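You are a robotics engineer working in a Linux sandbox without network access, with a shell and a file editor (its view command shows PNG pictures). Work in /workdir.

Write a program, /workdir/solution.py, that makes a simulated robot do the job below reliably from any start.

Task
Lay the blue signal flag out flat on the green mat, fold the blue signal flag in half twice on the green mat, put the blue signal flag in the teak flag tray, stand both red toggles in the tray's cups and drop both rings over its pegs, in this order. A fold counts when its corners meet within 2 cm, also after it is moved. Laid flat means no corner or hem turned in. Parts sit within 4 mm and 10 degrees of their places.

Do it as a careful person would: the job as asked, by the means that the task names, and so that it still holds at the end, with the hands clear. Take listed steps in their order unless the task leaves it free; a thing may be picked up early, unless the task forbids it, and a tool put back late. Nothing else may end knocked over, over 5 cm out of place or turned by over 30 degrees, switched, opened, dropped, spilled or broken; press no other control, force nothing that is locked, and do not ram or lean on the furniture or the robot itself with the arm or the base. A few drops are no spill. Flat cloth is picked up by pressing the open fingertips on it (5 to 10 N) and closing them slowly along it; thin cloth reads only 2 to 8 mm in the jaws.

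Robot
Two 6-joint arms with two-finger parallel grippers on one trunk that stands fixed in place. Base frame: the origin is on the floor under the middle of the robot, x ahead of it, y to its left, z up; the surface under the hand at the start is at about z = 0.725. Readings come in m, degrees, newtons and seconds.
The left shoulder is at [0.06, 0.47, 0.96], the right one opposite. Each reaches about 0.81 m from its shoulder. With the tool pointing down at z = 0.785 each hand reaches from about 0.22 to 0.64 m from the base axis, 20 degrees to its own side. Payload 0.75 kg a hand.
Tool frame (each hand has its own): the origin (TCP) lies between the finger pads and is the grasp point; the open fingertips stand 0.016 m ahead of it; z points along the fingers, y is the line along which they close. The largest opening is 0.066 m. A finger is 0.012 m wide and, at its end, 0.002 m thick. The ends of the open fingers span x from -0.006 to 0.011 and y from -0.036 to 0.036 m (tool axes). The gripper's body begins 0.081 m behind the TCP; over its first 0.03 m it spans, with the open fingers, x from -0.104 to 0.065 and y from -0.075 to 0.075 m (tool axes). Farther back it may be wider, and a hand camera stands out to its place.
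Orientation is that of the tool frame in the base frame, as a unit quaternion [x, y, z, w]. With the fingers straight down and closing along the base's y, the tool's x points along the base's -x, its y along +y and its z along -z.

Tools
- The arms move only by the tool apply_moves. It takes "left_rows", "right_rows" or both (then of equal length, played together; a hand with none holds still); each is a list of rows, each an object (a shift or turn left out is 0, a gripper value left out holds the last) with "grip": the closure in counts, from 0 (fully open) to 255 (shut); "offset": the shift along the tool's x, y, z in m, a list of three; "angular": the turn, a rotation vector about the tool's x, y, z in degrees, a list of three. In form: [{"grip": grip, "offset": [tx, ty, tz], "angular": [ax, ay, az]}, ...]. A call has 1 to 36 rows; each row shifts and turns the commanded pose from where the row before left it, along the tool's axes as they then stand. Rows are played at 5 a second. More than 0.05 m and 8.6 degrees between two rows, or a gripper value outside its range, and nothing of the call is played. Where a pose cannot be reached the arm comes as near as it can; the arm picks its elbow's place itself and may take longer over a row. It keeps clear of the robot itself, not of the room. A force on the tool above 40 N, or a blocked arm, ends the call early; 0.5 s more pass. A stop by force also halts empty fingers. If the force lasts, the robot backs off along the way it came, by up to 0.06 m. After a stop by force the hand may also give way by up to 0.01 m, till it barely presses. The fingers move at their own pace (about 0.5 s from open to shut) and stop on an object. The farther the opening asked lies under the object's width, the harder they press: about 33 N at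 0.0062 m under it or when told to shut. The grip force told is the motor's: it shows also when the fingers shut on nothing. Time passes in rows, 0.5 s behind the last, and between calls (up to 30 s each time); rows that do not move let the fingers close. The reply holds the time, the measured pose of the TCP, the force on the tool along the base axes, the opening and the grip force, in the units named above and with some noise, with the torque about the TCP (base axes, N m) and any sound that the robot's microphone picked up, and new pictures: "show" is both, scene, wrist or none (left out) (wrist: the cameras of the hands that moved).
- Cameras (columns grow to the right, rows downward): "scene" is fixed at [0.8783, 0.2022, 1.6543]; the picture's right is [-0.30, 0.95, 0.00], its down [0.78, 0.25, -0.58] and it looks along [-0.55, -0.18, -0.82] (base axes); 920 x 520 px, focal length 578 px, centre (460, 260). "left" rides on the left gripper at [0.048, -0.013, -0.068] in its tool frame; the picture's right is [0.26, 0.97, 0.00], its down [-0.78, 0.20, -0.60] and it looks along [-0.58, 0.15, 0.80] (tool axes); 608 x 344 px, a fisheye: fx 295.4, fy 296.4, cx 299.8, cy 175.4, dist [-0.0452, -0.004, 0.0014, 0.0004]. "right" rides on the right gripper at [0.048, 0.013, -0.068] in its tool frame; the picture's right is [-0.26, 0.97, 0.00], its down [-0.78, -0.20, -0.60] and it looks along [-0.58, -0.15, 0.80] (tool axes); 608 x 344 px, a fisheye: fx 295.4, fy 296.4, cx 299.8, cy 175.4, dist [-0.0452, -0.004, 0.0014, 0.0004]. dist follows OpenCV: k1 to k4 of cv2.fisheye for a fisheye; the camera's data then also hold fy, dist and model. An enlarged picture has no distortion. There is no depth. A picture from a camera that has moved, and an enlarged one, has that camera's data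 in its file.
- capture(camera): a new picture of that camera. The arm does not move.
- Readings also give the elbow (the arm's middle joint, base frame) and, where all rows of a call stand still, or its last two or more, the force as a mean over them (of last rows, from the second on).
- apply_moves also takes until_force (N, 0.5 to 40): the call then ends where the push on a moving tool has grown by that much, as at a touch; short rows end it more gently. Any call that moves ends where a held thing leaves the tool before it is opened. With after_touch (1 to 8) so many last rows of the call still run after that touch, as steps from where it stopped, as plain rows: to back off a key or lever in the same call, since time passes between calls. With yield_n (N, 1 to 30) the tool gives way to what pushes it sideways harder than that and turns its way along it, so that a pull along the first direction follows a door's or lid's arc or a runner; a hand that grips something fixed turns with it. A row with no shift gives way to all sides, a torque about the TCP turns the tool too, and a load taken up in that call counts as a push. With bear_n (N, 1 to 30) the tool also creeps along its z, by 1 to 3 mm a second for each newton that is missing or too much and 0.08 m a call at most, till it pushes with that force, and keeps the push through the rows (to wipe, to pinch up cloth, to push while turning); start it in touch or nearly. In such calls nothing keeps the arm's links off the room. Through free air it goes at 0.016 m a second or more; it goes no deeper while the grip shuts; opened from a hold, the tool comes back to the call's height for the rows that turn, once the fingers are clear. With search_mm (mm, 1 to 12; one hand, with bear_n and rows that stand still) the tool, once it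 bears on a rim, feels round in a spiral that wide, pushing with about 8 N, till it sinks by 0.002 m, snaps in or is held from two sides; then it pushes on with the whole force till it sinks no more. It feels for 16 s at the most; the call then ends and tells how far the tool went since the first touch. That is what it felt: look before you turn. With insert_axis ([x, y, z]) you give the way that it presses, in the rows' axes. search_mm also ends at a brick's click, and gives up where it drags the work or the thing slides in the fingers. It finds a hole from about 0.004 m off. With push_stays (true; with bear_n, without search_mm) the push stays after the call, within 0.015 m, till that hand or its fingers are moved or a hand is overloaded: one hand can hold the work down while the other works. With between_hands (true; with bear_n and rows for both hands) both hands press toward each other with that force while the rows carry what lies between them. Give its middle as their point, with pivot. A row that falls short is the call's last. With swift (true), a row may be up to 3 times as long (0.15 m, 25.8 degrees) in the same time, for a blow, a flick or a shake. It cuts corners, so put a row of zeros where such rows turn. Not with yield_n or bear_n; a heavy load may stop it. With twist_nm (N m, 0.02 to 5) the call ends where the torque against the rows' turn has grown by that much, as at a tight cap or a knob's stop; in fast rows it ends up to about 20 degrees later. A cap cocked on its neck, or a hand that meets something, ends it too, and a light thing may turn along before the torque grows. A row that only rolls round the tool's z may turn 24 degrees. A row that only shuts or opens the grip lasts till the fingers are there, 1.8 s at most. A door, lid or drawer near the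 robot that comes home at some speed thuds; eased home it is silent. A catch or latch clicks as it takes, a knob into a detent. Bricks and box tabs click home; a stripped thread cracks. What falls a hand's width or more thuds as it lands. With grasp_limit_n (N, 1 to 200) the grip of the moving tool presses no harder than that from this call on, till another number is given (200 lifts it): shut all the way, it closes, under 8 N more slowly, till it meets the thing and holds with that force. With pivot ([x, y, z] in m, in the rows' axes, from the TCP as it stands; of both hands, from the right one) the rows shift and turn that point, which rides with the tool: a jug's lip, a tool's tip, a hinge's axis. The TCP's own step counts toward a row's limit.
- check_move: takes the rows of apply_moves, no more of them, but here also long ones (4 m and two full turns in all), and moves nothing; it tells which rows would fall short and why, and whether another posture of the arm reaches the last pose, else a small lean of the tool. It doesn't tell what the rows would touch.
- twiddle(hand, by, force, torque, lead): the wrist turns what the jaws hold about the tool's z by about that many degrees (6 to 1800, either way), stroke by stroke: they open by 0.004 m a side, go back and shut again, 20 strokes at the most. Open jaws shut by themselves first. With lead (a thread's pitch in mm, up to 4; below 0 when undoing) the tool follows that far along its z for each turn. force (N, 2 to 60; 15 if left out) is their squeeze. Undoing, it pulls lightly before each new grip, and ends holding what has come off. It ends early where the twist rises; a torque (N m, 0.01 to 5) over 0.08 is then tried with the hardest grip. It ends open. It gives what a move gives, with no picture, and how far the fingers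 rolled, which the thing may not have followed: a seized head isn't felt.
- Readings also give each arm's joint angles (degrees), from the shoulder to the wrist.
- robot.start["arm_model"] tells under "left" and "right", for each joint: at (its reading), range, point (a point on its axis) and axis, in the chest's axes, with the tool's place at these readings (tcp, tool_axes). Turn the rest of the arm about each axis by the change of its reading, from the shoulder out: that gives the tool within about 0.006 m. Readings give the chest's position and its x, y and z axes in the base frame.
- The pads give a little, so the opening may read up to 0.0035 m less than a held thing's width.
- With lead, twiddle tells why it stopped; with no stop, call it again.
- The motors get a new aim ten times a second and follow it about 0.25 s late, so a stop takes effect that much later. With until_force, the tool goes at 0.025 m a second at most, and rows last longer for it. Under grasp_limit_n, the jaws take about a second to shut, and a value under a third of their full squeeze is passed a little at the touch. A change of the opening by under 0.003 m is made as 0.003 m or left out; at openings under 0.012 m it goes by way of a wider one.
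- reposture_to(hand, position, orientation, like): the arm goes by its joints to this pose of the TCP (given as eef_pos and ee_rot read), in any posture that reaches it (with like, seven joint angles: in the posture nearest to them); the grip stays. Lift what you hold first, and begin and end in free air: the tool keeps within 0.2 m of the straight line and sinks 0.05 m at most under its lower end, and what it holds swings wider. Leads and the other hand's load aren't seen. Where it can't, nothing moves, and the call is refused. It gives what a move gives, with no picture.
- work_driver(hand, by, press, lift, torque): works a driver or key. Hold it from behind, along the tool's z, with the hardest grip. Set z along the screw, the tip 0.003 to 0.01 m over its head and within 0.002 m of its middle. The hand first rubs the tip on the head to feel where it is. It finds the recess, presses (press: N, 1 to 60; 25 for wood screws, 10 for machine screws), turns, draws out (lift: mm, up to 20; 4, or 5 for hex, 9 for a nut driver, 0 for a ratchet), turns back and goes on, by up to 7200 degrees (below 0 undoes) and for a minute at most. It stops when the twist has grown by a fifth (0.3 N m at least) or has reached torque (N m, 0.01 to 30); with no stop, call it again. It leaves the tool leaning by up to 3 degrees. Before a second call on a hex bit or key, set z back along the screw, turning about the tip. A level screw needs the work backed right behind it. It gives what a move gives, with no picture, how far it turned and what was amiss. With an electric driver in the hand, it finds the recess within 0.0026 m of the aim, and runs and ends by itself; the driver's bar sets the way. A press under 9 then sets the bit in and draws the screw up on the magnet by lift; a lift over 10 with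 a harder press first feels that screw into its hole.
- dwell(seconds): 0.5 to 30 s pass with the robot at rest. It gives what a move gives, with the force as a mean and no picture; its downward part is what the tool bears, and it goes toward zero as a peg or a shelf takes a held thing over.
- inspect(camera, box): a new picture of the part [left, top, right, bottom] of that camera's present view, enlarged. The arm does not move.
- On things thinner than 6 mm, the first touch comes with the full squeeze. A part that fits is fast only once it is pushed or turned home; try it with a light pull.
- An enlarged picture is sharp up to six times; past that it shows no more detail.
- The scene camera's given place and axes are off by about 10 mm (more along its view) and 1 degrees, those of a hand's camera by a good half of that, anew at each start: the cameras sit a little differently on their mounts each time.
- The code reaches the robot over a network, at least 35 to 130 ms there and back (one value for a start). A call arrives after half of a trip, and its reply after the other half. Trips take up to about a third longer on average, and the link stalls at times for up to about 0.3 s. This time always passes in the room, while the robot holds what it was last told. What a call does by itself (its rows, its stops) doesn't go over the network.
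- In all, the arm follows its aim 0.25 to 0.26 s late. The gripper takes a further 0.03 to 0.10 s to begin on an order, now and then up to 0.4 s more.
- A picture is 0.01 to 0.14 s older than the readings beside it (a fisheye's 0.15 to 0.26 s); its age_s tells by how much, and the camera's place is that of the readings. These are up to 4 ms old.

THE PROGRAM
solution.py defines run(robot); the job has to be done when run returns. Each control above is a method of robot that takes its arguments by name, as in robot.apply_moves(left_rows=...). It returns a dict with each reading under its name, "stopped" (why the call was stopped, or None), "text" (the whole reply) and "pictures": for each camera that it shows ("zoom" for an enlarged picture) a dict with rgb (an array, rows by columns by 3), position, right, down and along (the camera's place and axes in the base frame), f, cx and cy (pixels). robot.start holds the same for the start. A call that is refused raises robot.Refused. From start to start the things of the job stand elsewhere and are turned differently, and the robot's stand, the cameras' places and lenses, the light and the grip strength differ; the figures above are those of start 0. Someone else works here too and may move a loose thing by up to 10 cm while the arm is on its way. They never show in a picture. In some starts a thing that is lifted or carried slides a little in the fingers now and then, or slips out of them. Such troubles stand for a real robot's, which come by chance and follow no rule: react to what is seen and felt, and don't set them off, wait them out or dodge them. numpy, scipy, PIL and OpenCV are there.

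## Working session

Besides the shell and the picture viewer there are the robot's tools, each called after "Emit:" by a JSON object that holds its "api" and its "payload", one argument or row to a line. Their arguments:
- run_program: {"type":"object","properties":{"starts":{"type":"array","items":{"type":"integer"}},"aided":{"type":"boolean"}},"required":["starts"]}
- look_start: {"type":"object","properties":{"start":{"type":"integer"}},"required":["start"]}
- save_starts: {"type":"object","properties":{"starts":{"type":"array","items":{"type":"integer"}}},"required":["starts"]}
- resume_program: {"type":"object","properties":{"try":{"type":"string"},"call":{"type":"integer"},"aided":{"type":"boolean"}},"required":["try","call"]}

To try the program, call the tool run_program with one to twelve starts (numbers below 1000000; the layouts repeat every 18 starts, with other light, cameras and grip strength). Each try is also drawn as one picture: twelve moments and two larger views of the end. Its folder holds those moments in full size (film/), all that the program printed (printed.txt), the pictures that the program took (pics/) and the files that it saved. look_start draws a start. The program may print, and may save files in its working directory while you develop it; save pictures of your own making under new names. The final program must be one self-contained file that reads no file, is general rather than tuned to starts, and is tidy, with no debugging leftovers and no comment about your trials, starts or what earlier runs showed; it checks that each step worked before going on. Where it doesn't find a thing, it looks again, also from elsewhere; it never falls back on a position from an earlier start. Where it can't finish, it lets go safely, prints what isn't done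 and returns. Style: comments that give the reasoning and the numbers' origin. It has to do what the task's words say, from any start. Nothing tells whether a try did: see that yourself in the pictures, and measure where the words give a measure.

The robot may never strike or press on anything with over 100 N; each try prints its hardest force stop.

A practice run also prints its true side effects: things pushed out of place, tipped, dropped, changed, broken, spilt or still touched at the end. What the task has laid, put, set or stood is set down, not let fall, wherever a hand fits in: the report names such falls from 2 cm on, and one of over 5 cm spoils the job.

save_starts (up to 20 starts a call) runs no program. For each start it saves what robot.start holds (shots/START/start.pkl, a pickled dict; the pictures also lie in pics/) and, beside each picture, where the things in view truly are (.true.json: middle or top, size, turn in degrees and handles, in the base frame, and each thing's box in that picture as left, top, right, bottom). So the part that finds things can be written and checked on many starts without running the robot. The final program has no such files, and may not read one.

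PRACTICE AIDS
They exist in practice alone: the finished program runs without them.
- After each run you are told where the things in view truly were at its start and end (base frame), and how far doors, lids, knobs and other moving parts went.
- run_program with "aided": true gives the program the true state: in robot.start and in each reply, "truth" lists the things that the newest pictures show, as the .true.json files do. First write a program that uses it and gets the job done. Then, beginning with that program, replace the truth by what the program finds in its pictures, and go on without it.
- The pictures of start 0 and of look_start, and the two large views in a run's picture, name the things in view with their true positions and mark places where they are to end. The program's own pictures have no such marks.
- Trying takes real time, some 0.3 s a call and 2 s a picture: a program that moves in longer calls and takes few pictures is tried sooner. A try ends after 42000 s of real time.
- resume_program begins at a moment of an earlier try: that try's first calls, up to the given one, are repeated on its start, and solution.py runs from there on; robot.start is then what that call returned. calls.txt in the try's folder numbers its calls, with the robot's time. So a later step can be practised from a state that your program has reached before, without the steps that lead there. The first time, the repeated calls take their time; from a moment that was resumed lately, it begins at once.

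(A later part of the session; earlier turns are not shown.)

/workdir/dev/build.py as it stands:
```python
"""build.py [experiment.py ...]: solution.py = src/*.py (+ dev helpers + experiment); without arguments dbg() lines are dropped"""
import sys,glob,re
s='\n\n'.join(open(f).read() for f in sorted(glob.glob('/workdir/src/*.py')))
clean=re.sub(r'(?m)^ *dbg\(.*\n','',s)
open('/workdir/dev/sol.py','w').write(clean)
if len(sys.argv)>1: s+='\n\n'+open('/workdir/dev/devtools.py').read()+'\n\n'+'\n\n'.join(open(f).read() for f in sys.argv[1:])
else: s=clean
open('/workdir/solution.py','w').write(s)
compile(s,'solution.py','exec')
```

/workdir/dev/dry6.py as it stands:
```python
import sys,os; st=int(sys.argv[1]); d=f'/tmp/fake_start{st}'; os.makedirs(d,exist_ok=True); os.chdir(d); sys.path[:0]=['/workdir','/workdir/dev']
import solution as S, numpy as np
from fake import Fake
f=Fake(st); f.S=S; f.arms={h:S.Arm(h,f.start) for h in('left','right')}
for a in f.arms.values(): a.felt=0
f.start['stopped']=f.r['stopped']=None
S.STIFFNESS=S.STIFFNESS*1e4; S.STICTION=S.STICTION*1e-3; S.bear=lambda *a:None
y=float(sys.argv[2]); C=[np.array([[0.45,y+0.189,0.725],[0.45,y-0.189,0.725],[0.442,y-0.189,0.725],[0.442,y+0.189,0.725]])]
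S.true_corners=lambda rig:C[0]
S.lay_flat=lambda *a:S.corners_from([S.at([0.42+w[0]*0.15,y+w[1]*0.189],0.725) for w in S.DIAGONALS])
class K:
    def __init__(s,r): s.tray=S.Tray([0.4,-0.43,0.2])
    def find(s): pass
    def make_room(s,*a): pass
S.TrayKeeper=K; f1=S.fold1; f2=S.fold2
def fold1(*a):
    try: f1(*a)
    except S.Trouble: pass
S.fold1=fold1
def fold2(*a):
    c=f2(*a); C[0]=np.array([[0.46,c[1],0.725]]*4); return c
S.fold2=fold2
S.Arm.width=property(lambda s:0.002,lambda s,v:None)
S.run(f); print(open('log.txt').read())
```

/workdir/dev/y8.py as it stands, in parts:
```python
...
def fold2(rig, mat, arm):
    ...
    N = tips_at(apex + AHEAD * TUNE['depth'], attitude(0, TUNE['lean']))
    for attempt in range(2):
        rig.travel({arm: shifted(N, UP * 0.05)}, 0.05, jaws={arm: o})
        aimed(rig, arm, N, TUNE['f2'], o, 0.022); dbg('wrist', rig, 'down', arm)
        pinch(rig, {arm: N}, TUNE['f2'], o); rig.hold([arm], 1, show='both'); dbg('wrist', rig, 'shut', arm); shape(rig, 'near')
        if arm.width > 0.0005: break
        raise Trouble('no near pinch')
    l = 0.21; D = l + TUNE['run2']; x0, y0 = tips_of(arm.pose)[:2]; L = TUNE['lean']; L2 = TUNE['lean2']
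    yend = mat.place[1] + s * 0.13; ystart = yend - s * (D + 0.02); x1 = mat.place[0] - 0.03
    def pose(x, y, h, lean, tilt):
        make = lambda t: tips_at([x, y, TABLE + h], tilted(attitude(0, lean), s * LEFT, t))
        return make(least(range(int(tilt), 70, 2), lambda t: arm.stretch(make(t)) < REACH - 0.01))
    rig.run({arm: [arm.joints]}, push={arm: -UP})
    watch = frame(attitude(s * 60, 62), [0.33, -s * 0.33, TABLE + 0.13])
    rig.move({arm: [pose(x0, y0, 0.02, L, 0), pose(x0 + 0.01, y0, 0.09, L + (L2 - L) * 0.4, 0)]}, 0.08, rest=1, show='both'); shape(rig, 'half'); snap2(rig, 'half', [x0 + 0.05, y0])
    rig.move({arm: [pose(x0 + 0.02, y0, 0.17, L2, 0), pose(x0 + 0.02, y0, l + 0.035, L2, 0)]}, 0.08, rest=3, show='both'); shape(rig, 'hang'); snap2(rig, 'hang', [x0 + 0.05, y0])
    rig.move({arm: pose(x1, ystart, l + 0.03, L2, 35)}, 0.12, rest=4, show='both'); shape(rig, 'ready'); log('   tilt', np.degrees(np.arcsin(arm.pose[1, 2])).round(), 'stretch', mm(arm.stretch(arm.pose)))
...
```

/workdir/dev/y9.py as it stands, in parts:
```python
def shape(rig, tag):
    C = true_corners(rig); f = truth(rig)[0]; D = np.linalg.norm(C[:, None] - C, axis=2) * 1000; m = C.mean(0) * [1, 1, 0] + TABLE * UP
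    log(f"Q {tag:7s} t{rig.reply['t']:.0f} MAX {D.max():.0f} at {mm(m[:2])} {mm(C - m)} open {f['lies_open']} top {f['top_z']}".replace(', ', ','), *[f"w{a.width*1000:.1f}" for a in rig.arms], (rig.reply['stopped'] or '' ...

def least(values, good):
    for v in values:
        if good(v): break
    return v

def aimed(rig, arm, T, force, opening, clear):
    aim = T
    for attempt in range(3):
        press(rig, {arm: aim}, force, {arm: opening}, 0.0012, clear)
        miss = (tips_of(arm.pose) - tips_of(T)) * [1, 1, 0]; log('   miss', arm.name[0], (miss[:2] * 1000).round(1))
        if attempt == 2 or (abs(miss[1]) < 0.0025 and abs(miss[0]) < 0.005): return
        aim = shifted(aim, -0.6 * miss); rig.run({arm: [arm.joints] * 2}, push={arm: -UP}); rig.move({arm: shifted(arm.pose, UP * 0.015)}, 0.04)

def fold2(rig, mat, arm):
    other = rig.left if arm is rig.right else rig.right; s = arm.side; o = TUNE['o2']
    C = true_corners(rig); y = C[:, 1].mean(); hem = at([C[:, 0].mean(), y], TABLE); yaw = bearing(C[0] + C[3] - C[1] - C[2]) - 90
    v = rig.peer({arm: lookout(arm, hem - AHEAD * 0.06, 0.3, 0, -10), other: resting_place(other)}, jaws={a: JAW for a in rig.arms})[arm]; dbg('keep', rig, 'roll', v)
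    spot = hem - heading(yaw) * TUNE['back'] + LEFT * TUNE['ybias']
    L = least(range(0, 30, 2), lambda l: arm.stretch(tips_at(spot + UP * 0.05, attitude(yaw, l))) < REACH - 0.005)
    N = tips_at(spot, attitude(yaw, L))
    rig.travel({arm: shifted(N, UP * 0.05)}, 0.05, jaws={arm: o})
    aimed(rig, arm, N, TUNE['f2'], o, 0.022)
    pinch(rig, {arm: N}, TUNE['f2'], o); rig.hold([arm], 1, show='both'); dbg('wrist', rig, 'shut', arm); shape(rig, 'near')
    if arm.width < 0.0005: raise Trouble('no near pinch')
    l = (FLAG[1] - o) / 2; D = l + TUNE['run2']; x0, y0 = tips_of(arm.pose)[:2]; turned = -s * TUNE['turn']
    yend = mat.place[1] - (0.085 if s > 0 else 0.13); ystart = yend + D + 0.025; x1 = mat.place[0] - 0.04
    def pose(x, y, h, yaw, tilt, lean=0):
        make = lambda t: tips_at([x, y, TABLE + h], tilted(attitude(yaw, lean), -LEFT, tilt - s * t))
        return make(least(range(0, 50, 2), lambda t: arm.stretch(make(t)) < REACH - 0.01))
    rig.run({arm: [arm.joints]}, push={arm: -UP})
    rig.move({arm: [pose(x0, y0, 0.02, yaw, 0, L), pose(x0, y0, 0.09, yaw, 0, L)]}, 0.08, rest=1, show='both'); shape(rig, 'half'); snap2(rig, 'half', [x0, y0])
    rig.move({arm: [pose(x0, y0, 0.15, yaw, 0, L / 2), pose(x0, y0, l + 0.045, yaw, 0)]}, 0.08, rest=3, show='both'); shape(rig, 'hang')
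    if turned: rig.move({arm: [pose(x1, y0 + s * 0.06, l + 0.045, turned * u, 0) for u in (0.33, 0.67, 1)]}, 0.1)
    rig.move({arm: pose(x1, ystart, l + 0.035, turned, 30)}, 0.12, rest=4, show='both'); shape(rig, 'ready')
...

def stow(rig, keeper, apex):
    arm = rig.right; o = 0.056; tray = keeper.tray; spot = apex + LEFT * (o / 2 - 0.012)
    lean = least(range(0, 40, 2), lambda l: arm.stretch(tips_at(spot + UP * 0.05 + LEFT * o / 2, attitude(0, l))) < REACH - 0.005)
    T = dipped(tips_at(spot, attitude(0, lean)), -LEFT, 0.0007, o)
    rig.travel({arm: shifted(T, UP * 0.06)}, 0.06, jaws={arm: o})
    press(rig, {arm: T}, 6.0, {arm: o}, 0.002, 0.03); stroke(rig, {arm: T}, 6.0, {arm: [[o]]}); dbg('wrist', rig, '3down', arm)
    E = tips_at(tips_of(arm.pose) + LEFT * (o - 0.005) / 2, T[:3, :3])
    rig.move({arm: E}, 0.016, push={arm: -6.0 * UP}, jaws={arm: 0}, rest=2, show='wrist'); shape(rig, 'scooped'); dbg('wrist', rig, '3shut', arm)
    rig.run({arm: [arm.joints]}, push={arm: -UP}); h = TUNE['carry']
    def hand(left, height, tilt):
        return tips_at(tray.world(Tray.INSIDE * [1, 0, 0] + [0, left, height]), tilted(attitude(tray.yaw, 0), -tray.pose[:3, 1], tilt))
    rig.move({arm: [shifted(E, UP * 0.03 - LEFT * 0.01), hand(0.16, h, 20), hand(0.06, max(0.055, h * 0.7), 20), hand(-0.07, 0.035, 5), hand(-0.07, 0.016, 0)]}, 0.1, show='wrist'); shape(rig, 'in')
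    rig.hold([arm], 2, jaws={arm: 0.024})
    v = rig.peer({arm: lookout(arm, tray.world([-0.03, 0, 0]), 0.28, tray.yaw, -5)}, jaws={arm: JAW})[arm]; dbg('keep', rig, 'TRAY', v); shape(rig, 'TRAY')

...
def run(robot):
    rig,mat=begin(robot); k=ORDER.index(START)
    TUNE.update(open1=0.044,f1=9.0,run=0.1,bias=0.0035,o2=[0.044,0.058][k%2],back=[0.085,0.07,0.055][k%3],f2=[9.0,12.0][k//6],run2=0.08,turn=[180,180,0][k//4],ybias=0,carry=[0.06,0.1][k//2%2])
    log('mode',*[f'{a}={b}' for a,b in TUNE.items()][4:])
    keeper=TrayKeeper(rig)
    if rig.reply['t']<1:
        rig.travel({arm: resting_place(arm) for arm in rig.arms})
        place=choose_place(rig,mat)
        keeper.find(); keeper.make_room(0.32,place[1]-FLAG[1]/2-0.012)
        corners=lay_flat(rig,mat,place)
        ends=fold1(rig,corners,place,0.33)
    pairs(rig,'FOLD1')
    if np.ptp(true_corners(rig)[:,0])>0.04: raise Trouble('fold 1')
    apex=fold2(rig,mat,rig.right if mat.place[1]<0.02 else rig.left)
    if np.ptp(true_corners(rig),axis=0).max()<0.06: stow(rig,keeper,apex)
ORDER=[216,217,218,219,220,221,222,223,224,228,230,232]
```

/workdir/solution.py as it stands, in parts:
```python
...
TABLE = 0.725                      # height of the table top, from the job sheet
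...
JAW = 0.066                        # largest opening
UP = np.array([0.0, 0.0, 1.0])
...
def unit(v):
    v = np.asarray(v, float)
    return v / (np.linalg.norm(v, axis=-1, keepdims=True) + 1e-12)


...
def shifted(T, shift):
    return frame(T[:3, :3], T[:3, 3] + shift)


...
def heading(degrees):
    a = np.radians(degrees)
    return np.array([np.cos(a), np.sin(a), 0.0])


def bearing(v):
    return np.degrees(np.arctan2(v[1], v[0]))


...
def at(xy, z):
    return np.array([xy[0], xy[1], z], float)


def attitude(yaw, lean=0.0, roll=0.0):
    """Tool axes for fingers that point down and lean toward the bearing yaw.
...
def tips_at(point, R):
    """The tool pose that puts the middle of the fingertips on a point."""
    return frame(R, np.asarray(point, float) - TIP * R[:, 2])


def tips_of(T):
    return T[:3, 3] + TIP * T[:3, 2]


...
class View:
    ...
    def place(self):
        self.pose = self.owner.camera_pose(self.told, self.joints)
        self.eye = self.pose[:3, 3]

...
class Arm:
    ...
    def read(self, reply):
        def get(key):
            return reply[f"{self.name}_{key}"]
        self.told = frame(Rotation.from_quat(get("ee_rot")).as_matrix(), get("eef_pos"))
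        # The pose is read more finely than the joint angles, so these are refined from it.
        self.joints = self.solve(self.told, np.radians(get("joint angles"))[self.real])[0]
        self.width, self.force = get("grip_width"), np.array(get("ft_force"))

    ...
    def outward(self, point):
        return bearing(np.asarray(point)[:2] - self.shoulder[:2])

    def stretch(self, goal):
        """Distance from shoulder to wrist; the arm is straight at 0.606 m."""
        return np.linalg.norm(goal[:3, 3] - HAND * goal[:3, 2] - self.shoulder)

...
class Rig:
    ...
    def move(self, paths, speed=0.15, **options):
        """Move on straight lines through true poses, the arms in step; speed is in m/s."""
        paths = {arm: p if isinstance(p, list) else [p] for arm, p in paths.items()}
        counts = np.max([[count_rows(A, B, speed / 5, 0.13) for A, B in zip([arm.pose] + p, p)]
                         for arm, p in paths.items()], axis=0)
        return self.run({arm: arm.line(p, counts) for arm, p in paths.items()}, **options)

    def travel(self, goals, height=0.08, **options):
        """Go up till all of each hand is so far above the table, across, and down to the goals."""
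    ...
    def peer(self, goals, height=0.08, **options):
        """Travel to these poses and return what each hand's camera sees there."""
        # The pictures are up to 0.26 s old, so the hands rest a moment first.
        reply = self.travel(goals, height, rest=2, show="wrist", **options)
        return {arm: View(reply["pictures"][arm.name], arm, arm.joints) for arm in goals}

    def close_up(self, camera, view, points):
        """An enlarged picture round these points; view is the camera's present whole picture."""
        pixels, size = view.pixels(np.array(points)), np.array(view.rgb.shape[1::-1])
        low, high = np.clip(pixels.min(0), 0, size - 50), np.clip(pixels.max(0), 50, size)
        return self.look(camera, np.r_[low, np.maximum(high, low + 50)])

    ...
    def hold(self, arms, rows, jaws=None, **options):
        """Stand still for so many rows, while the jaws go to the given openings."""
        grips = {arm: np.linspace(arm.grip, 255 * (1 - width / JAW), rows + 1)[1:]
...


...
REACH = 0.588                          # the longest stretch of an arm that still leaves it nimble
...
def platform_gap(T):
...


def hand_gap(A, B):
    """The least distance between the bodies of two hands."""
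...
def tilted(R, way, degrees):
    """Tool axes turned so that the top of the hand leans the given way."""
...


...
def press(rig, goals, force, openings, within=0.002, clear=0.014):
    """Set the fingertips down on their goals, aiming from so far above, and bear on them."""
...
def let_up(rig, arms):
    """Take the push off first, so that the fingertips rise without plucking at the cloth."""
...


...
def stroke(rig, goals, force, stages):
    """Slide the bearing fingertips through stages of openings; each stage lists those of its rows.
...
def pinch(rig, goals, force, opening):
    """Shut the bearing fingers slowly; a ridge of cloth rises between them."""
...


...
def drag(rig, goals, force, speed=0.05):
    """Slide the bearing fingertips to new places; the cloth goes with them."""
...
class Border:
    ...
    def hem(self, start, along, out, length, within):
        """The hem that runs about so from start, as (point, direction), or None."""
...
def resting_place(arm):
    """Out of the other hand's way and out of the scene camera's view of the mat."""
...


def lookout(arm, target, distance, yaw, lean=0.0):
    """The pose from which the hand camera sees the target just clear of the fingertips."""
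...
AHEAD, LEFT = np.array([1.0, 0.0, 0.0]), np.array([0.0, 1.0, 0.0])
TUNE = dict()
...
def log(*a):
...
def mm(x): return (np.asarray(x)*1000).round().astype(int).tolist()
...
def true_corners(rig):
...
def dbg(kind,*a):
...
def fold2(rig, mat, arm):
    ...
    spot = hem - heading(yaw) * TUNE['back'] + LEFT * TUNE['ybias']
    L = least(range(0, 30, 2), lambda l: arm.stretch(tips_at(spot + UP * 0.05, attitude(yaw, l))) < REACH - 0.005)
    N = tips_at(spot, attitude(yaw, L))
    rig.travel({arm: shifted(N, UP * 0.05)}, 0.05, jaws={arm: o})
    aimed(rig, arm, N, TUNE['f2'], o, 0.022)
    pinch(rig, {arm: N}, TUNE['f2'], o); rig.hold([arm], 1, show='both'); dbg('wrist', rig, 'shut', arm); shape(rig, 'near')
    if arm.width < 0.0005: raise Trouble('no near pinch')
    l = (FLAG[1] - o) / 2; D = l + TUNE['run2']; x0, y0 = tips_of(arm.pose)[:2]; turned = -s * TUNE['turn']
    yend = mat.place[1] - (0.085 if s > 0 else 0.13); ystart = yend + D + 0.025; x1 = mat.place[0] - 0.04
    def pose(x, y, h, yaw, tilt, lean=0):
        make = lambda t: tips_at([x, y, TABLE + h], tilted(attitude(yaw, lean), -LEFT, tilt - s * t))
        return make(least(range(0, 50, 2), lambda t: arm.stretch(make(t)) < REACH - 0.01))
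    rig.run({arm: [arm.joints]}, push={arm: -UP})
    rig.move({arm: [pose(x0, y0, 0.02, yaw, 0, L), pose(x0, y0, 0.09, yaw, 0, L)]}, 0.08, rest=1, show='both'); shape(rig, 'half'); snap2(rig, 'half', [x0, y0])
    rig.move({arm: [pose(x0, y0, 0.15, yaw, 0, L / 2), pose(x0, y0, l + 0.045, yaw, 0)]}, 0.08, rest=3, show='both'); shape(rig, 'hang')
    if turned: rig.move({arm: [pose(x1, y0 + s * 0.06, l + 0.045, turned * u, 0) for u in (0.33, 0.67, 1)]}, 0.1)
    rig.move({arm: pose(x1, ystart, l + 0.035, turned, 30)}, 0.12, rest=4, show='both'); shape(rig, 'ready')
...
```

```bash
cd /workdir && python3 - <<'EOF'
s=open('/workdir/dev/y9.py').read()
s=s.replace("""    rig.travel({arm: shifted(N, UP * 0.05)}, 0.05, jaws={arm: o})
    aimed(rig, arm, N, TUNE['f2'], o, 0.022)
""","""    if TUNE['pre'] is not None:
        M = tips_at(hem - heading(yaw) * 0.108, attitude(yaw, 10)); o1 = 0.05
        rig.travel({arm: shifted(M, UP * 0.05)}, 0.05, jaws={arm: o1})
        aimed(rig, arm, M, 9.0, o1, 0.022); pinch(rig, {arm: M}, 9.0, o1)
        rig.run({arm: [arm.joints]}, push={arm: -UP}); M = arm.pose
        if TUNE['pre']: rig.move({arm: [shifted(M, UP * TUNE['pre']), shifted(M, UP * 0.012)]}, 0.06)
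        else: rig.move({arm: shifted(M, UP * 0.008)}, 0.06)
        rig.hold([arm], 2, jaws={arm: 0.03}); rig.move({arm: shifted(M, UP * 0.06)}, 0.1, jaws={arm: o}, show='wrist'); shape(rig, 'pre')
        N = shifted(N, AHEAD * (true_corners(rig)[:, 0].mean() - hem[0]))
    rig.travel({arm: shifted(N, UP * 0.06)}, 0.05, jaws={arm: o}); dbg('wrist', rig, 'over', arm)
    aimed(rig, arm, N, TUNE['f2'], o, 0.022)
""")
s=s.replace("def stow(","""def square(rig, apex, pin, over, tag):
    C = true_corners(rig); K = at(C.mean(0), TABLE); left, right = rig.arms; o = TUNE['ov']
    a, b = -LEFT, AHEAD; bis = unit(a + b); R = attitude(bearing(bis))
    def vee(point): return tips_at(point + bis * (o / 2 - 0.0035), R)
    outer = K + a * ((C - K) @ a).min() + b * ((C - K) @ b).min(); inner = K + a * ((C - K) @ a).max() + b * ((C - K) @ b).max()
    S, E = vee(outer - bis * 0.015), vee(K + bis * ((inner - K) @ bis + over))
    goals = {left: shifted(S, UP * 0.03)}; p = at([apex[0] + 0.05, apex[1] + 0.03], TABLE)
    P = tips_at(p, attitude(right.outward(p), least(range(0, 40, 2), lambda l: right.stretch(tips_at(p + UP * 0.05, attitude(right.outward(p), l))) < REACH - 0.01)))
    goals[right] = shifted(P, UP * 0.05) if pin else lookout(right, K + bis * 0.05, 0.3, 70, 25)
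    log('   gap', mm(hand_gap(E, goals[right])), 'plat', mm(platform_gap(S)))
    rig.travel(goals, 0.06, jaws={left: o, right: 0.003 if pin else JAW})
    if pin: press(rig, {right: P}, 5.0, {right: 0.003}, 0.004, 0.025)
    press(rig, {left: S}, 3.0, {left: o}, 0.003, 0.006); stroke(rig, {left: S}, 3.0, {left: [[o]]})
    drag(rig, {left: E}, 3.0, 0.025); rig.hold([left], 1, show='both'); shape(rig, tag + 'in'); dbg('wrist', rig, tag, left)
    log('   vee', mm((tips_of(left.pose) - bis * (o / 2 - 0.0035) - true_corners(rig).mean(0))[:2]))
    rig.move({left: [shifted(left.pose, -bis * 0.012 + UP * 0.002), shifted(left.pose, -bis * 0.02 + UP * 0.05)]}, 0.06)
    if pin: let_up(rig, [right])
    rig.hold([left], 1, show='both'); shape(rig, tag)

def stow(""")
a=s.index("o2=[0.044,0.058]"); b=s.index(")\n    log('mode'")
s=s[:a]+"o2=0.065,back=[0.075,0.058][k//3%2],pre=[None,0,0.05][k%3],f2=10.0,run2=0.08,turn=180,ybias=0,carry=0.07,ov=[0.05,0.064][k//6]"+s[b:]
s=s.replace("    if np.ptp(true_corners(rig),axis=0).max()<0.06: stow(rig,keeper,apex)","""    if np.ptp(true_corners(rig),axis=0).max()<0.075:
        square(rig,apex,False,0.012,'SQ1'); apex=at(true_corners(rig).mean(0)+[0.06,-0.172,0],TABLE)
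        square(rig,apex,True,0.012,'SQ2'); c=apex+LEFT*0.08; arm=rig.right
        v = rig.peer({arm: lookout(arm, c, 0.28, 0, -10), rig.left: resting_place(rig.left)}, jaws={arm: JAW})[arm]
        dbg('keep', rig, 'SQz', rig.close_up(arm, v, [c + [x, y, 0] for x in (-0.12, 0.12) for y in (-0.13, 0.13)]))""")
s=s.replace("x1 = mat.place[0] - 0.04","x1 = mat.place[0] - 0.03")
open('/workdir/dev/y10.py','w').write(s)
EOF
python3 dev/build.py dev/ycommon.py dev/y10.py && python3 dev/lint.py solution.py; sed -i 's/C\[0\]=np.array(\[\[0.46,c\[1\],0.725\]\]\*4)/C[0]=np.array([[c[0]-0.06,c[1]+0.172,0.725]]*4)/' dev/dry6.py; for s in "216 0" "217 -0.045" "218 0.02" "228 0.07" "230 -0.07"; do python3 dev/dry6.py $s 2>&1 | grep -E "UNREACH|Error|gap|unreach|Trace|TROUB" | head -5; done
```

```text
   gap 79 plat 81
   gap 0 plat 81
   gap 79 plat 122
   UNREACHED left 159 [395, -44, 726] [ 57.  70.   2.   0. 106.  12.]
   gap 0 plat 122
   UNREACHED left 159 [395, -44, 726] [ 57.  70.   2.   0. 106.  12.]
   gap 79 plat 77
   gap 0 plat 77
   gap 77 plat 79
   gap 0 plat 79
TROUBLE a place is out of reach
   gap 77 plat 130
TROUBLE a place is out of reach
```

```bash
cd /workdir && python3 - <<'EOF'
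s=open('/workdir/dev/y10.py').read()
s=s.replace("""    P = tips_at(p, attitude(right.outward(p), least(range(0, 40, 2), lambda l: right.stretch(tips_at(p + UP * 0.05, attitude(right.outward(p), l))) < REACH - 0.01)))""",
"""    pinned = lambda l: tips_at(p, tilted(attitude(-20), -heading(right.outward(p)), l)); P = pinned(least(range(6, 44, 2), lambda l: right.stretch(shifted(pinned(l), UP * 0.06)) < REACH - 0.01))""")
s=s.replace("lookout(right, K + bis * 0.05, 0.3, 70, 25)","resting_place(right)")
s=s.replace("yend = mat.place[1] - (0.085 if s > 0 else 0.13)","yend = mat.place[1] - 0.085 if s > 0 else -0.13").replace("x1 = mat.place[0] - 0.03","x1 = min(mat.place[0] - 0.03, 0.40)")
open('/workdir/dev/y10.py','w').write(s)
EOF
python3 dev/build.py dev/ycommon.py dev/y10.py && python3 dev/lint.py solution.py;  for s in "216 0" "217 -0.045" "218 0.02" "228 0.07" "230 -0.07"; do python3 dev/dry6.py $s 2>&1 | grep -E "UNREACH|Error|gap|unreach|Trace|TROUB" | head -5; done
```

```text
   gap 232 plat 81
   gap 0 plat 81
   gap 236 plat 91
   gap 0 plat 91
   gap 319 plat 77
   gap 0 plat 77
   gap 362 plat 79
   gap 0 plat 79
   gap 234 plat 96
   gap 0 plat 96
```

```bash
cd /workdir && sed -i 's/tilted(attitude(-20), -heading/tilted(attitude(-50, -14), -heading/; s/R = attitude(bearing(bis))$/R = attitude(bearing(bis), 8)/' dev/y10.py && python3 dev/build.py dev/ycommon.py dev/y10.py && python3 dev/lint.py solution.py;  for s in "216 0" "217 -0.045" "218 0.02" "228 0.07" "230 -0.07"; do python3 dev/dry6.py $s 2>&1 | grep -E "UNREACH|Error|gap|unreach|Trace|TROUB" | head -5; done
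```

```text
   gap 234 plat 70
   gap 13 plat 70
   gap 237 plat 80
   gap 13 plat 80
   gap 326 plat 66
   gap 15 plat 66
   gap 370 plat 68
   gap 11 plat 68
   gap 235 plat 85
   gap 6 plat 85
```

```bash
cd /workdir && sed -i 's/attitude(-50, -14)/attitude(-50, -21)/' dev/y10.py && python3 dev/build.py dev/ycommon.py dev/y10.py && for s in "216 0" "228 0.07" "230 -0.07"; do python3 dev/dry6.py $s 2>&1 | grep -E "UNREACH|Error|gap|unreach|Trace|TROUB" | head -5; done
```

```text
   gap 234 plat 70
   gap 25 plat 70
   gap 370 plat 68
   gap 23 plat 68
   gap 235 plat 85
   gap 18 plat 85
```

Emit:
{"api": "run_program", "payload": {
  "starts": [216,217,218,219,220,221,222,223,224,228,230,232],
  "aided": true
}}

```text
start 216: the program ran to its end; ended at 160 s after 115 calls; force stops 0; side effects: none; picture: runs/037_start216/film.png
truly, at the start (base frame, m): blue signal flag middle [0.416, 0.02, 0.732], its own corners [[0.277, 0.141, 0.725], [0.268, -0.113, 0.736], [0.568, -0.105, 0.725], [0.572, 0.09, 0.727]], 63% lying open; green mat top [0.415, 0.005, 0.725], turned -90.0 degrees; teak flag tray inside top [0.408, -0.359, 0.731], turned -66.0 degrees; teak flag tray middle [0.385, -0.369, 0.741], turned -66.0 degrees; flag toggle middle [0.268, 0.445, 0.747], turned 27.0 degrees; halyard ring middle [0.282, 0.4, 0.735], turned -65.0 degrees; flag toggle middle [0.329, 0.341, 0.756], turned -42.0 degrees; halyard ring middle [0.374, 0.336, 0.737], turned -177.0 degrees; toggle board middle [0.314, 0.325, 0.733], turned -98.0 degrees
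truly, at the end (base frame, m): blue signal flag middle [0.411, -0.096, 0.733], its own corners [[0.382, -0.02, 0.728], [0.376, -0.011, 0.726], [0.357, -0.05, 0.73], [0.392, -0.031, 0.729]], 21% lying open; green mat top [0.415, 0.005, 0.725], turned -90.0 degrees; teak flag tray inside top [0.424, -0.429, 0.731], turned -66.0 degrees; teak flag tray middle [0.401, -0.439, 0.741], turned -66.0 degrees; flag toggle middle [0.268, 0.445, 0.747], turned 27.0 degrees; halyard ring middle [0.282, 0.4, 0.735], turned -65.0 degrees; flag toggle middle [0.329, 0.341, 0.756], turned -42.0 degrees; halyard ring middle [0.374, 0.336, 0.737], turned -177.0 degrees; toggle board middle [0.314, 0.325, 0.733], turned -98.0 degrees

start 217: the program ran to its end; ended at 188 s after 132 calls; force stops 0; side effects: none; picture: runs/037_start217/film.png
truly, at the start (base frame, m): blue signal flag middle [0.466, -0.03, 0.732], its own corners [[0.327, 0.091, 0.725], [0.318, -0.163, 0.736], [0.618, -0.155, 0.725], [0.622, 0.04, 0.727]], 63% lying open; green mat top [0.465, -0.045, 0.725], turned -90.0 degrees; teak flag tray inside top [0.512, -0.373, 0.731], turned -96.0 degrees; teak flag tray middle [0.487, -0.371, 0.741], turned -96.0 degrees; flag toggle middle [0.302, 0.32, 0.734], turned 84.0 degrees; halyard ring middle [0.382, 0.382, 0.728], turned -20.0 degrees; flag toggle middle [0.498, 0.3, 0.734], turned -92.0 degrees; halyard ring middle [0.351, 0.215, 0.737], turned 100.0 degrees; toggle board middle [0.394, 0.277, 0.733], turned -94.0 degrees
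truly, at the end (base frame, m): blue signal flag middle [0.422, -0.149, 0.73], its own corners [[0.426, -0.035, 0.725], [0.44, -0.044, 0.727], [0.429, -0.044, 0.728], [0.42, -0.062, 0.725]], 21% lying open; green mat top [0.465, -0.045, 0.725], turned -90.0 degrees; teak flag tray inside top [0.509, -0.429, 0.731], turned -96.0 degrees; teak flag tray middle [0.484, -0.427, 0.741], turned -96.0 degrees; flag toggle middle [0.302, 0.32, 0.734], turned 84.0 degrees; halyard ring middle [0.382, 0.382, 0.728], turned -20.0 degrees; flag toggle middle [0.498, 0.3, 0.734], turned -92.0 degrees; halyard ring middle [0.351, 0.215, 0.737], turned 100.0 degrees; toggle board middle [0.394, 0.277, 0.733], turned -94.0 degrees

start 218: the program ran to its end; ended at 168 s after 123 calls; force stops 0; side effects: none; picture: runs/037_start218/film.png
truly, at the start (base frame, m): blue signal flag middle [0.416, 0.07, 0.732], its own corners [[0.277, 0.191, 0.725], [0.268, -0.063, 0.736], [0.568, -0.055, 0.725], [0.572, 0.14, 0.727]], 63% lying open; green mat top [0.415, 0.055, 0.725], turned -90.0 degrees; teak flag tray inside top [0.47, -0.278, 0.731], turned -106.0 degrees; teak flag tray middle [0.446, -0.271, 0.741], turned -106.0 degrees; flag toggle middle [0.272, 0.475, 0.747], turned -56.0 degrees; halyard ring middle [0.261, 0.421, 0.728], turned -168.0 degrees; flag toggle middle [0.381, 0.326, 0.756], turned -105.0 degrees; halyard ring middle [0.289, 0.363, 0.737], turned -153.0 degrees; toggle board middle [0.35, 0.385, 0.733], turned -90.0 degrees
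truly, at the end (base frame, m): blue signal flag middle [0.395, -0.023, 0.73], its own corners [[0.45, 0.074, 0.725], [0.426, 0.081, 0.725], [0.42, 0.084, 0.725], [0.437, 0.067, 0.725]], 23% lying open; green mat top [0.415, 0.055, 0.725], turned -90.0 degrees; teak flag tray inside top [0.465, -0.419, 0.731], turned -105.0 degrees; teak flag tray middle [0.441, -0.412, 0.741], turned -105.0 degrees; flag toggle middle [0.272, 0.475, 0.747], turned -56.0 degrees; halyard ring middle [0.261, 0.421, 0.728], turned -168.0 degrees; flag toggle middle [0.381, 0.326, 0.756], turned -105.0 degrees; halyard ring middle [0.289, 0.363, 0.737], turned -153.0 degrees; toggle board middle [0.35, 0.385, 0.733], turned -90.0 degrees

start 219: the program ran to its end; ended at 149 s after 102 calls; force stops 0; side effects: none; picture: runs/037_start219/film.png
truly, at the start (base frame, m): blue signal flag middle [0.416, -0.03, 0.732], its own corners [[0.277, 0.091, 0.725], [0.268, -0.163, 0.736], [0.568, -0.155, 0.725], [0.572, 0.04, 0.727]], 63% lying open; green mat top [0.415, -0.045, 0.725], turned -90.0 degrees; teak flag tray inside top [0.394, -0.436, 0.731], turned -101.0 degrees; teak flag tray middle [0.369, -0.431, 0.741], turned -101.0 degrees; flag toggle middle [0.297, 0.31, 0.734], turned -86.0 degrees; halyard ring middle [0.353, 0.386, 0.728], turned -95.0 degrees; flag toggle middle [0.429, 0.309, 0.756], turned 125.0 degrees; halyard ring middle [0.327, 0.241, 0.737], turned 90.0 degrees; toggle board middle [0.389, 0.27, 0.733], turned -91.0 degrees
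truly, at the end (base frame, m): blue signal flag middle [0.418, -0.105, 0.735], its own corners [[0.393, -0.031, 0.725], [0.393, -0.023, 0.726], [0.384, -0.024, 0.735], [0.363, -0.053, 0.725]], 20% lying open; green mat top [0.415, -0.045, 0.725], turned -90.0 degrees; teak flag tray inside top [0.434, -0.448, 0.731], turned -101.0 degrees; teak flag tray middle [0.409, -0.444, 0.741], turned -101.0 degrees; flag toggle middle [0.297, 0.31, 0.734], turned -86.0 degrees; halyard ring middle [0.353, 0.386, 0.728], turned -95.0 degrees; flag toggle middle [0.429, 0.309, 0.756], turned 125.0 degrees; halyard ring middle [0.327, 0.241, 0.737], turned 90.0 degrees; toggle board middle [0.389, 0.27, 0.733], turned -91.0 degrees

start 220: the program ran to its end; ended at 190 s after 141 calls; force stops 0; side effects: none; picture: runs/037_start220/film.png
truly, at the start (base frame, m): blue signal flag middle [0.416, -0.03, 0.732], its own corners [[0.277, 0.091, 0.725], [0.268, -0.163, 0.736], [0.568, -0.155, 0.725], [0.572, 0.04, 0.727]], 63% lying open; green mat top [0.415, -0.045, 0.725], turned -90.0 degrees; teak flag tray inside top [0.422, -0.342, 0.731], turned -88.0 degrees; teak flag tray middle [0.397, -0.343, 0.741], turned -88.0 degrees; flag toggle middle [0.364, 0.338, 0.756], turned -177.0 degrees; halyard ring middle [0.373, 0.386, 0.728], turned -152.0 degrees; flag toggle middle [0.33, 0.276, 0.756], turned 63.0 degrees; halyard ring middle [0.31, 0.213, 0.737], turned 137.0 degrees; toggle board middle [0.345, 0.278, 0.733], turned -84.0 degrees
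truly, at the end (base frame, m): blue signal flag middle [0.395, -0.087, 0.731], its own corners [[0.35, 0.006, 0.725], [0.356, 0.012, 0.726], [0.335, -0.008, 0.725], [0.348, 0.002, 0.725]], 20% lying open; green mat top [0.415, -0.045, 0.725], turned -90.0 degrees; teak flag tray inside top [0.418, -0.416, 0.731], turned -89.0 degrees; teak flag tray middle [0.393, -0.417, 0.741], turned -89.0 degrees; flag toggle middle [0.364, 0.338, 0.756], turned -177.0 degrees; halyard ring middle [0.373, 0.386, 0.728], turned -152.0 degrees; flag toggle middle [0.33, 0.276, 0.756], turned 63.0 degrees; halyard ring middle [0.31, 0.213, 0.737], turned 137.0 degrees; toggle board middle [0.345, 0.278, 0.733], turned -84.0 degrees

start 221: the program ran to its end; ended at 56 s after 42 calls; force stops 0; side effects: none; picture: runs/037_start221/film.png
truly, at the start (base frame, m): blue signal flag middle [0.416, -0.03, 0.732], its own corners [[0.277, 0.091, 0.725], [0.268, -0.163, 0.736], [0.568, -0.155, 0.725], [0.572, 0.04, 0.727]], 63% lying open; green mat top [0.415, -0.045, 0.725], turned -90.0 degrees; teak flag tray inside top [0.41, -0.312, 0.731], turned -85.0 degrees; teak flag tray middle [0.385, -0.314, 0.741], turned -85.0 degrees; flag toggle middle [0.276, 0.396, 0.747], turned 141.0 degrees; halyard ring middle [0.334, 0.378, 0.728], turned -102.0 degrees; flag toggle middle [0.368, 0.281, 0.756], turned 175.0 degrees; halyard ring middle [0.416, 0.356, 0.734], turned -18.0 degrees; toggle board middle [0.35, 0.285, 0.733], turned -90.0 degrees
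truly, at the end (base frame, m): blue signal flag middle [0.39, 0.031, 0.731], its own corners [[0.323, 0.22, 0.725], [0.291, -0.147, 0.744], [0.531, -0.133, 0.725], [0.419, 0.221, 0.737]], 65% lying open; green mat top [0.415, -0.045, 0.725], turned -90.0 degrees; teak flag tray inside top [0.416, -0.413, 0.731], turned -86.0 degrees; teak flag tray middle [0.391, -0.415, 0.741], turned -86.0 degrees; flag toggle middle [0.276, 0.396, 0.747], turned 141.0 degrees; flag toggle middle [0.368, 0.281, 0.756], turned 175.0 degrees; halyard ring middle [0.416, 0.356, 0.734], turned -18.0 degrees; toggle board middle [0.35, 0.285, 0.733], turned -90.0 degrees
TROUBLE fold 1

start 222: the program ran to its end; ended at 173 s after 127 calls; force stops 0; side effects: none; picture: runs/037_start222/film.png
truly, at the start (base frame, m): blue signal flag middle [0.416, -0.03, 0.732], its own corners [[0.277, 0.091, 0.725], [0.268, -0.163, 0.736], [0.568, -0.155, 0.725], [0.572, 0.04, 0.727]], 63% lying open; green mat top [0.415, -0.045, 0.725], turned -90.0 degrees; teak flag tray inside top [0.438, -0.355, 0.731], turned -107.0 degrees; teak flag tray middle [0.414, -0.348, 0.741], turned -107.0 degrees; flag toggle middle [0.255, 0.336, 0.734], turned 96.0 degrees; halyard ring middle [0.384, 0.367, 0.728], turned 154.0 degrees; flag toggle middle [0.446, 0.286, 0.734], turned 96.0 degrees; halyard ring middle [0.39, 0.223, 0.737], turned 133.0 degrees; toggle board middle [0.35, 0.285, 0.733], turned -90.0 degrees
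truly, at the end (base frame, m): blue signal flag middle [0.415, -0.092, 0.732], its own corners [[0.364, 0.002, 0.725], [0.379, 0.013, 0.725], [0.354, -0.008, 0.75], [0.371, -0.009, 0.725]], 21% lying open; green mat top [0.415, -0.045, 0.725], turned -90.0 degrees; teak flag tray inside top [0.44, -0.461, 0.731], turned -107.0 degrees; teak flag tray middle [0.416, -0.453, 0.741], turned -107.0 degrees; flag toggle middle [0.255, 0.336, 0.734], turned 96.0 degrees; halyard ring middle [0.384, 0.367, 0.728], turned 154.0 degrees; flag toggle middle [0.446, 0.286, 0.734], turned 96.0 degrees; halyard ring middle [0.39, 0.223, 0.737], turned 133.0 degrees; toggle board middle [0.35, 0.285, 0.733], turned -90.0 degrees

start 223: the program ran to its end; ended at 164 s after 119 calls; force stops 0; side effects: none; picture: runs/037_start223/film.png
truly, at the start (base frame, m): blue signal flag middle [0.416, 0.07, 0.733], its own corners [[0.277, 0.192, 0.725], [0.267, -0.061, 0.735], [0.565, -0.05, 0.743], [0.572, 0.14, 0.727]], 62% lying open; green mat top [0.415, 0.055, 0.725], turned -90.0 degrees; teak flag tray inside top [0.468, -0.207, 0.731], turned -70.0 degrees; teak flag tray middle [0.445, -0.216, 0.741], turned -70.0 degrees; flag toggle middle [0.323, 0.516, 0.747], turned -12.0 degrees; halyard ring middle [0.268, 0.481, 0.728], turned -68.0 degrees; flag toggle middle [0.355, 0.326, 0.756], turned 142.0 degrees; halyard ring middle [0.403, 0.383, 0.737], turned -159.0 degrees; toggle board middle [0.352, 0.358, 0.733], turned -88.0 degrees
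truly, at the end (base frame, m): blue signal flag middle [0.374, 0.006, 0.732], its own corners [[0.314, 0.089, 0.725], [0.313, 0.085, 0.726], [0.319, 0.085, 0.728], [0.335, 0.067, 0.725]], 18% lying open; green mat top [0.415, 0.055, 0.725], turned -90.0 degrees; teak flag tray inside top [0.467, -0.373, 0.731], turned -70.0 degrees; teak flag tray middle [0.444, -0.382, 0.741], turned -70.0 degrees; flag toggle middle [0.323, 0.516, 0.747], turned -12.0 degrees; halyard ring middle [0.268, 0.481, 0.728], turned -68.0 degrees; flag toggle middle [0.355, 0.326, 0.756], turned 142.0 degrees; halyard ring middle [0.403, 0.383, 0.737], turned -159.0 degrees; toggle board middle [0.352, 0.358, 0.733], turned -88.0 degrees

start 224: the program ran to its end; ended at 186 s after 126 calls; force stops 0; side effects: none; picture: runs/037_start224/film.png
truly, at the start (base frame, m): blue signal flag middle [0.416, -0.03, 0.732], its own corners [[0.277, 0.091, 0.725], [0.268, -0.163, 0.736], [0.568, -0.155, 0.725], [0.572, 0.04, 0.727]], 63% lying open; green mat top [0.415, -0.045, 0.725], turned -90.0 degrees; teak flag tray inside top [0.459, -0.347, 0.731], turned -100.0 degrees; teak flag tray middle [0.434, -0.343, 0.741], turned -100.0 degrees; flag toggle middle [0.34, 0.346, 0.756], turned -167.0 degrees; halyard ring middle [0.254, 0.368, 0.728], turned -29.0 degrees; flag toggle middle [0.36, 0.224, 0.756], turned -50.0 degrees; halyard ring middle [0.286, 0.218, 0.735], turned -90.0 degrees; toggle board middle [0.35, 0.285, 0.733], turned -90.0 degrees
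truly, at the end (base frame, m): blue signal flag middle [0.396, -0.118, 0.732], its own corners [[0.345, -0.033, 0.725], [0.344, -0.031, 0.725], [0.337, -0.034, 0.734], [0.349, -0.063, 0.725]], 19% lying open; green mat top [0.415, -0.045, 0.725], turned -90.0 degrees; teak flag tray inside top [0.458, -0.439, 0.731], turned -100.0 degrees; teak flag tray middle [0.433, -0.435, 0.741], turned -100.0 degrees; flag toggle middle [0.34, 0.346, 0.756], turned -167.0 degrees; halyard ring middle [0.254, 0.368, 0.728], turned -29.0 degrees; flag toggle middle [0.36, 0.224, 0.756], turned -50.0 degrees; halyard ring middle [0.286, 0.218, 0.735], turned -90.0 degrees; toggle board middle [0.35, 0.285, 0.733], turned -90.0 degrees

start 228: the program ran to its end; ended at 165 s after 108 calls; force stops 1, the hardest at 47 N; side effects: none; picture: runs/037_start228/film.png
truly, at the start (base frame, m): blue signal flag middle [0.416, 0.12, 0.732], its own corners [[0.277, 0.241, 0.725], [0.268, -0.013, 0.736], [0.568, -0.005, 0.725], [0.572, 0.19, 0.727]], 63% lying open; green mat top [0.415, 0.105, 0.725], turned -90.0 degrees; teak flag tray inside top [0.432, -0.278, 0.731], turned -93.0 degrees; teak flag tray middle [0.407, -0.277, 0.741], turned -93.0 degrees; flag toggle middle [0.259, 0.498, 0.747], turned 37.0 degrees; halyard ring middle [0.362, 0.527, 0.728], turned -75.0 degrees; flag toggle middle [0.326, 0.372, 0.756], turned 173.0 degrees; halyard ring middle [0.32, 0.439, 0.737], turned 144.0 degrees; toggle board middle [0.35, 0.435, 0.733], turned -90.0 degrees
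truly, at the end (base frame, m): blue signal flag middle [0.397, 0.076, 0.73], its own corners [[0.352, 0.172, 0.725], [0.343, 0.174, 0.726], [0.336, 0.171, 0.73], [0.346, 0.162, 0.725]], 22% lying open; green mat top [0.415, 0.105, 0.725], turned -90.0 degrees; teak flag tray inside top [0.429, -0.338, 0.731], turned -93.0 degrees; teak flag tray middle [0.404, -0.337, 0.741], turned -93.0 degrees; flag toggle middle [0.259, 0.498, 0.747], turned 37.0 degrees; halyard ring middle [0.362, 0.527, 0.728], turned -75.0 degrees; flag toggle middle [0.326, 0.372, 0.756], turned 173.0 degrees; halyard ring middle [0.32, 0.439, 0.737], turned 144.0 degrees; toggle board middle [0.35, 0.435, 0.733], turned -90.0 degrees

start 230: the program ran to its end; ended at 180 s after 132 calls; force stops 0; side effects: none; picture: runs/037_start230/film.png
truly, at the start (base frame, m): blue signal flag middle [0.466, -0.08, 0.732], its own corners [[0.327, 0.041, 0.725], [0.318, -0.213, 0.736], [0.618, -0.205, 0.725], [0.622, -0.01, 0.727]], 63% lying open; green mat top [0.465, -0.095, 0.725], turned -90.0 degrees; teak flag tray inside top [0.493, -0.411, 0.731], turned -72.0 degrees; teak flag tray middle [0.469, -0.418, 0.741], turned -72.0 degrees; flag toggle middle [0.437, 0.36, 0.747], turned -60.0 degrees; halyard ring middle [0.351, 0.316, 0.728], turned 21.0 degrees; flag toggle middle [0.305, 0.219, 0.734], turned 82.0 degrees; halyard ring middle [0.39, 0.246, 0.741], turned 167.0 degrees; toggle board middle [0.4, 0.235, 0.733], turned -90.0 degrees
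truly, at the end (base frame, m): blue signal flag middle [0.423, -0.12, 0.73], its own corners [[0.384, -0.024, 0.725], [0.387, -0.04, 0.728], [0.369, -0.028, 0.725], [0.376, -0.031, 0.725]], 21% lying open; green mat top [0.465, -0.095, 0.725], turned -90.0 degrees; teak flag tray inside top [0.489, -0.449, 0.731], turned -73.0 degrees; teak flag tray middle [0.465, -0.456, 0.741], turned -73.0 degrees; flag toggle middle [0.437, 0.36, 0.747], turned -60.0 degrees; halyard ring middle [0.351, 0.316, 0.728], turned 21.0 degrees; flag toggle middle [0.305, 0.219, 0.734], turned 82.0 degrees; halyard ring middle [0.39, 0.246, 0.741], turned 167.0 degrees; toggle board middle [0.4, 0.235, 0.733], turned -90.0 degrees

start 232: the program ran to its end; ended at 168 s after 124 calls; force stops 1, the hardest at 43 N; side effects: none; picture: runs/037_start232/film.png
truly, at the start (base frame, m): blue signal flag middle [0.416, 0.12, 0.732], its own corners [[0.277, 0.241, 0.725], [0.268, -0.013, 0.736], [0.568, -0.005, 0.725], [0.572, 0.19, 0.727]], 63% lying open; green mat top [0.415, 0.105, 0.725], turned -90.0 degrees; teak flag tray inside top [0.39, -0.242, 0.731], turned -84.0 degrees; teak flag tray middle [0.365, -0.245, 0.741], turned -84.0 degrees; flag toggle middle [0.323, 0.539, 0.747], turned 119.0 degrees; halyard ring middle [0.299, 0.465, 0.742], turned 133.0 degrees; flag toggle middle [0.326, 0.34, 0.734], turned 2.0 degrees; halyard ring middle [0.318, 0.403, 0.744], turned -90.0 degrees; toggle board middle [0.35, 0.435, 0.733], turned -90.0 degrees
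truly, at the end (base frame, m): blue signal flag middle [0.373, 0.052, 0.73], its own corners [[0.309, 0.135, 0.725], [0.313, 0.141, 0.725], [0.305, 0.127, 0.748], [0.303, 0.129, 0.725]], 21% lying open; green mat top [0.415, 0.105, 0.725], turned -90.0 degrees; teak flag tray inside top [0.412, -0.337, 0.731], turned -84.0 degrees; teak flag tray middle [0.387, -0.34, 0.741], turned -84.0 degrees; flag toggle middle [0.323, 0.539, 0.747], turned 119.0 degrees; halyard ring middle [0.299, 0.465, 0.742], turned 133.0 degrees; flag toggle middle [0.326, 0.34, 0.734], turned 2.0 degrees; halyard ring middle [0.318, 0.403, 0.744], turned -90.0 degrees; toggle board middle [0.35, 0.435, 0.733], turned -90.0 degrees
```

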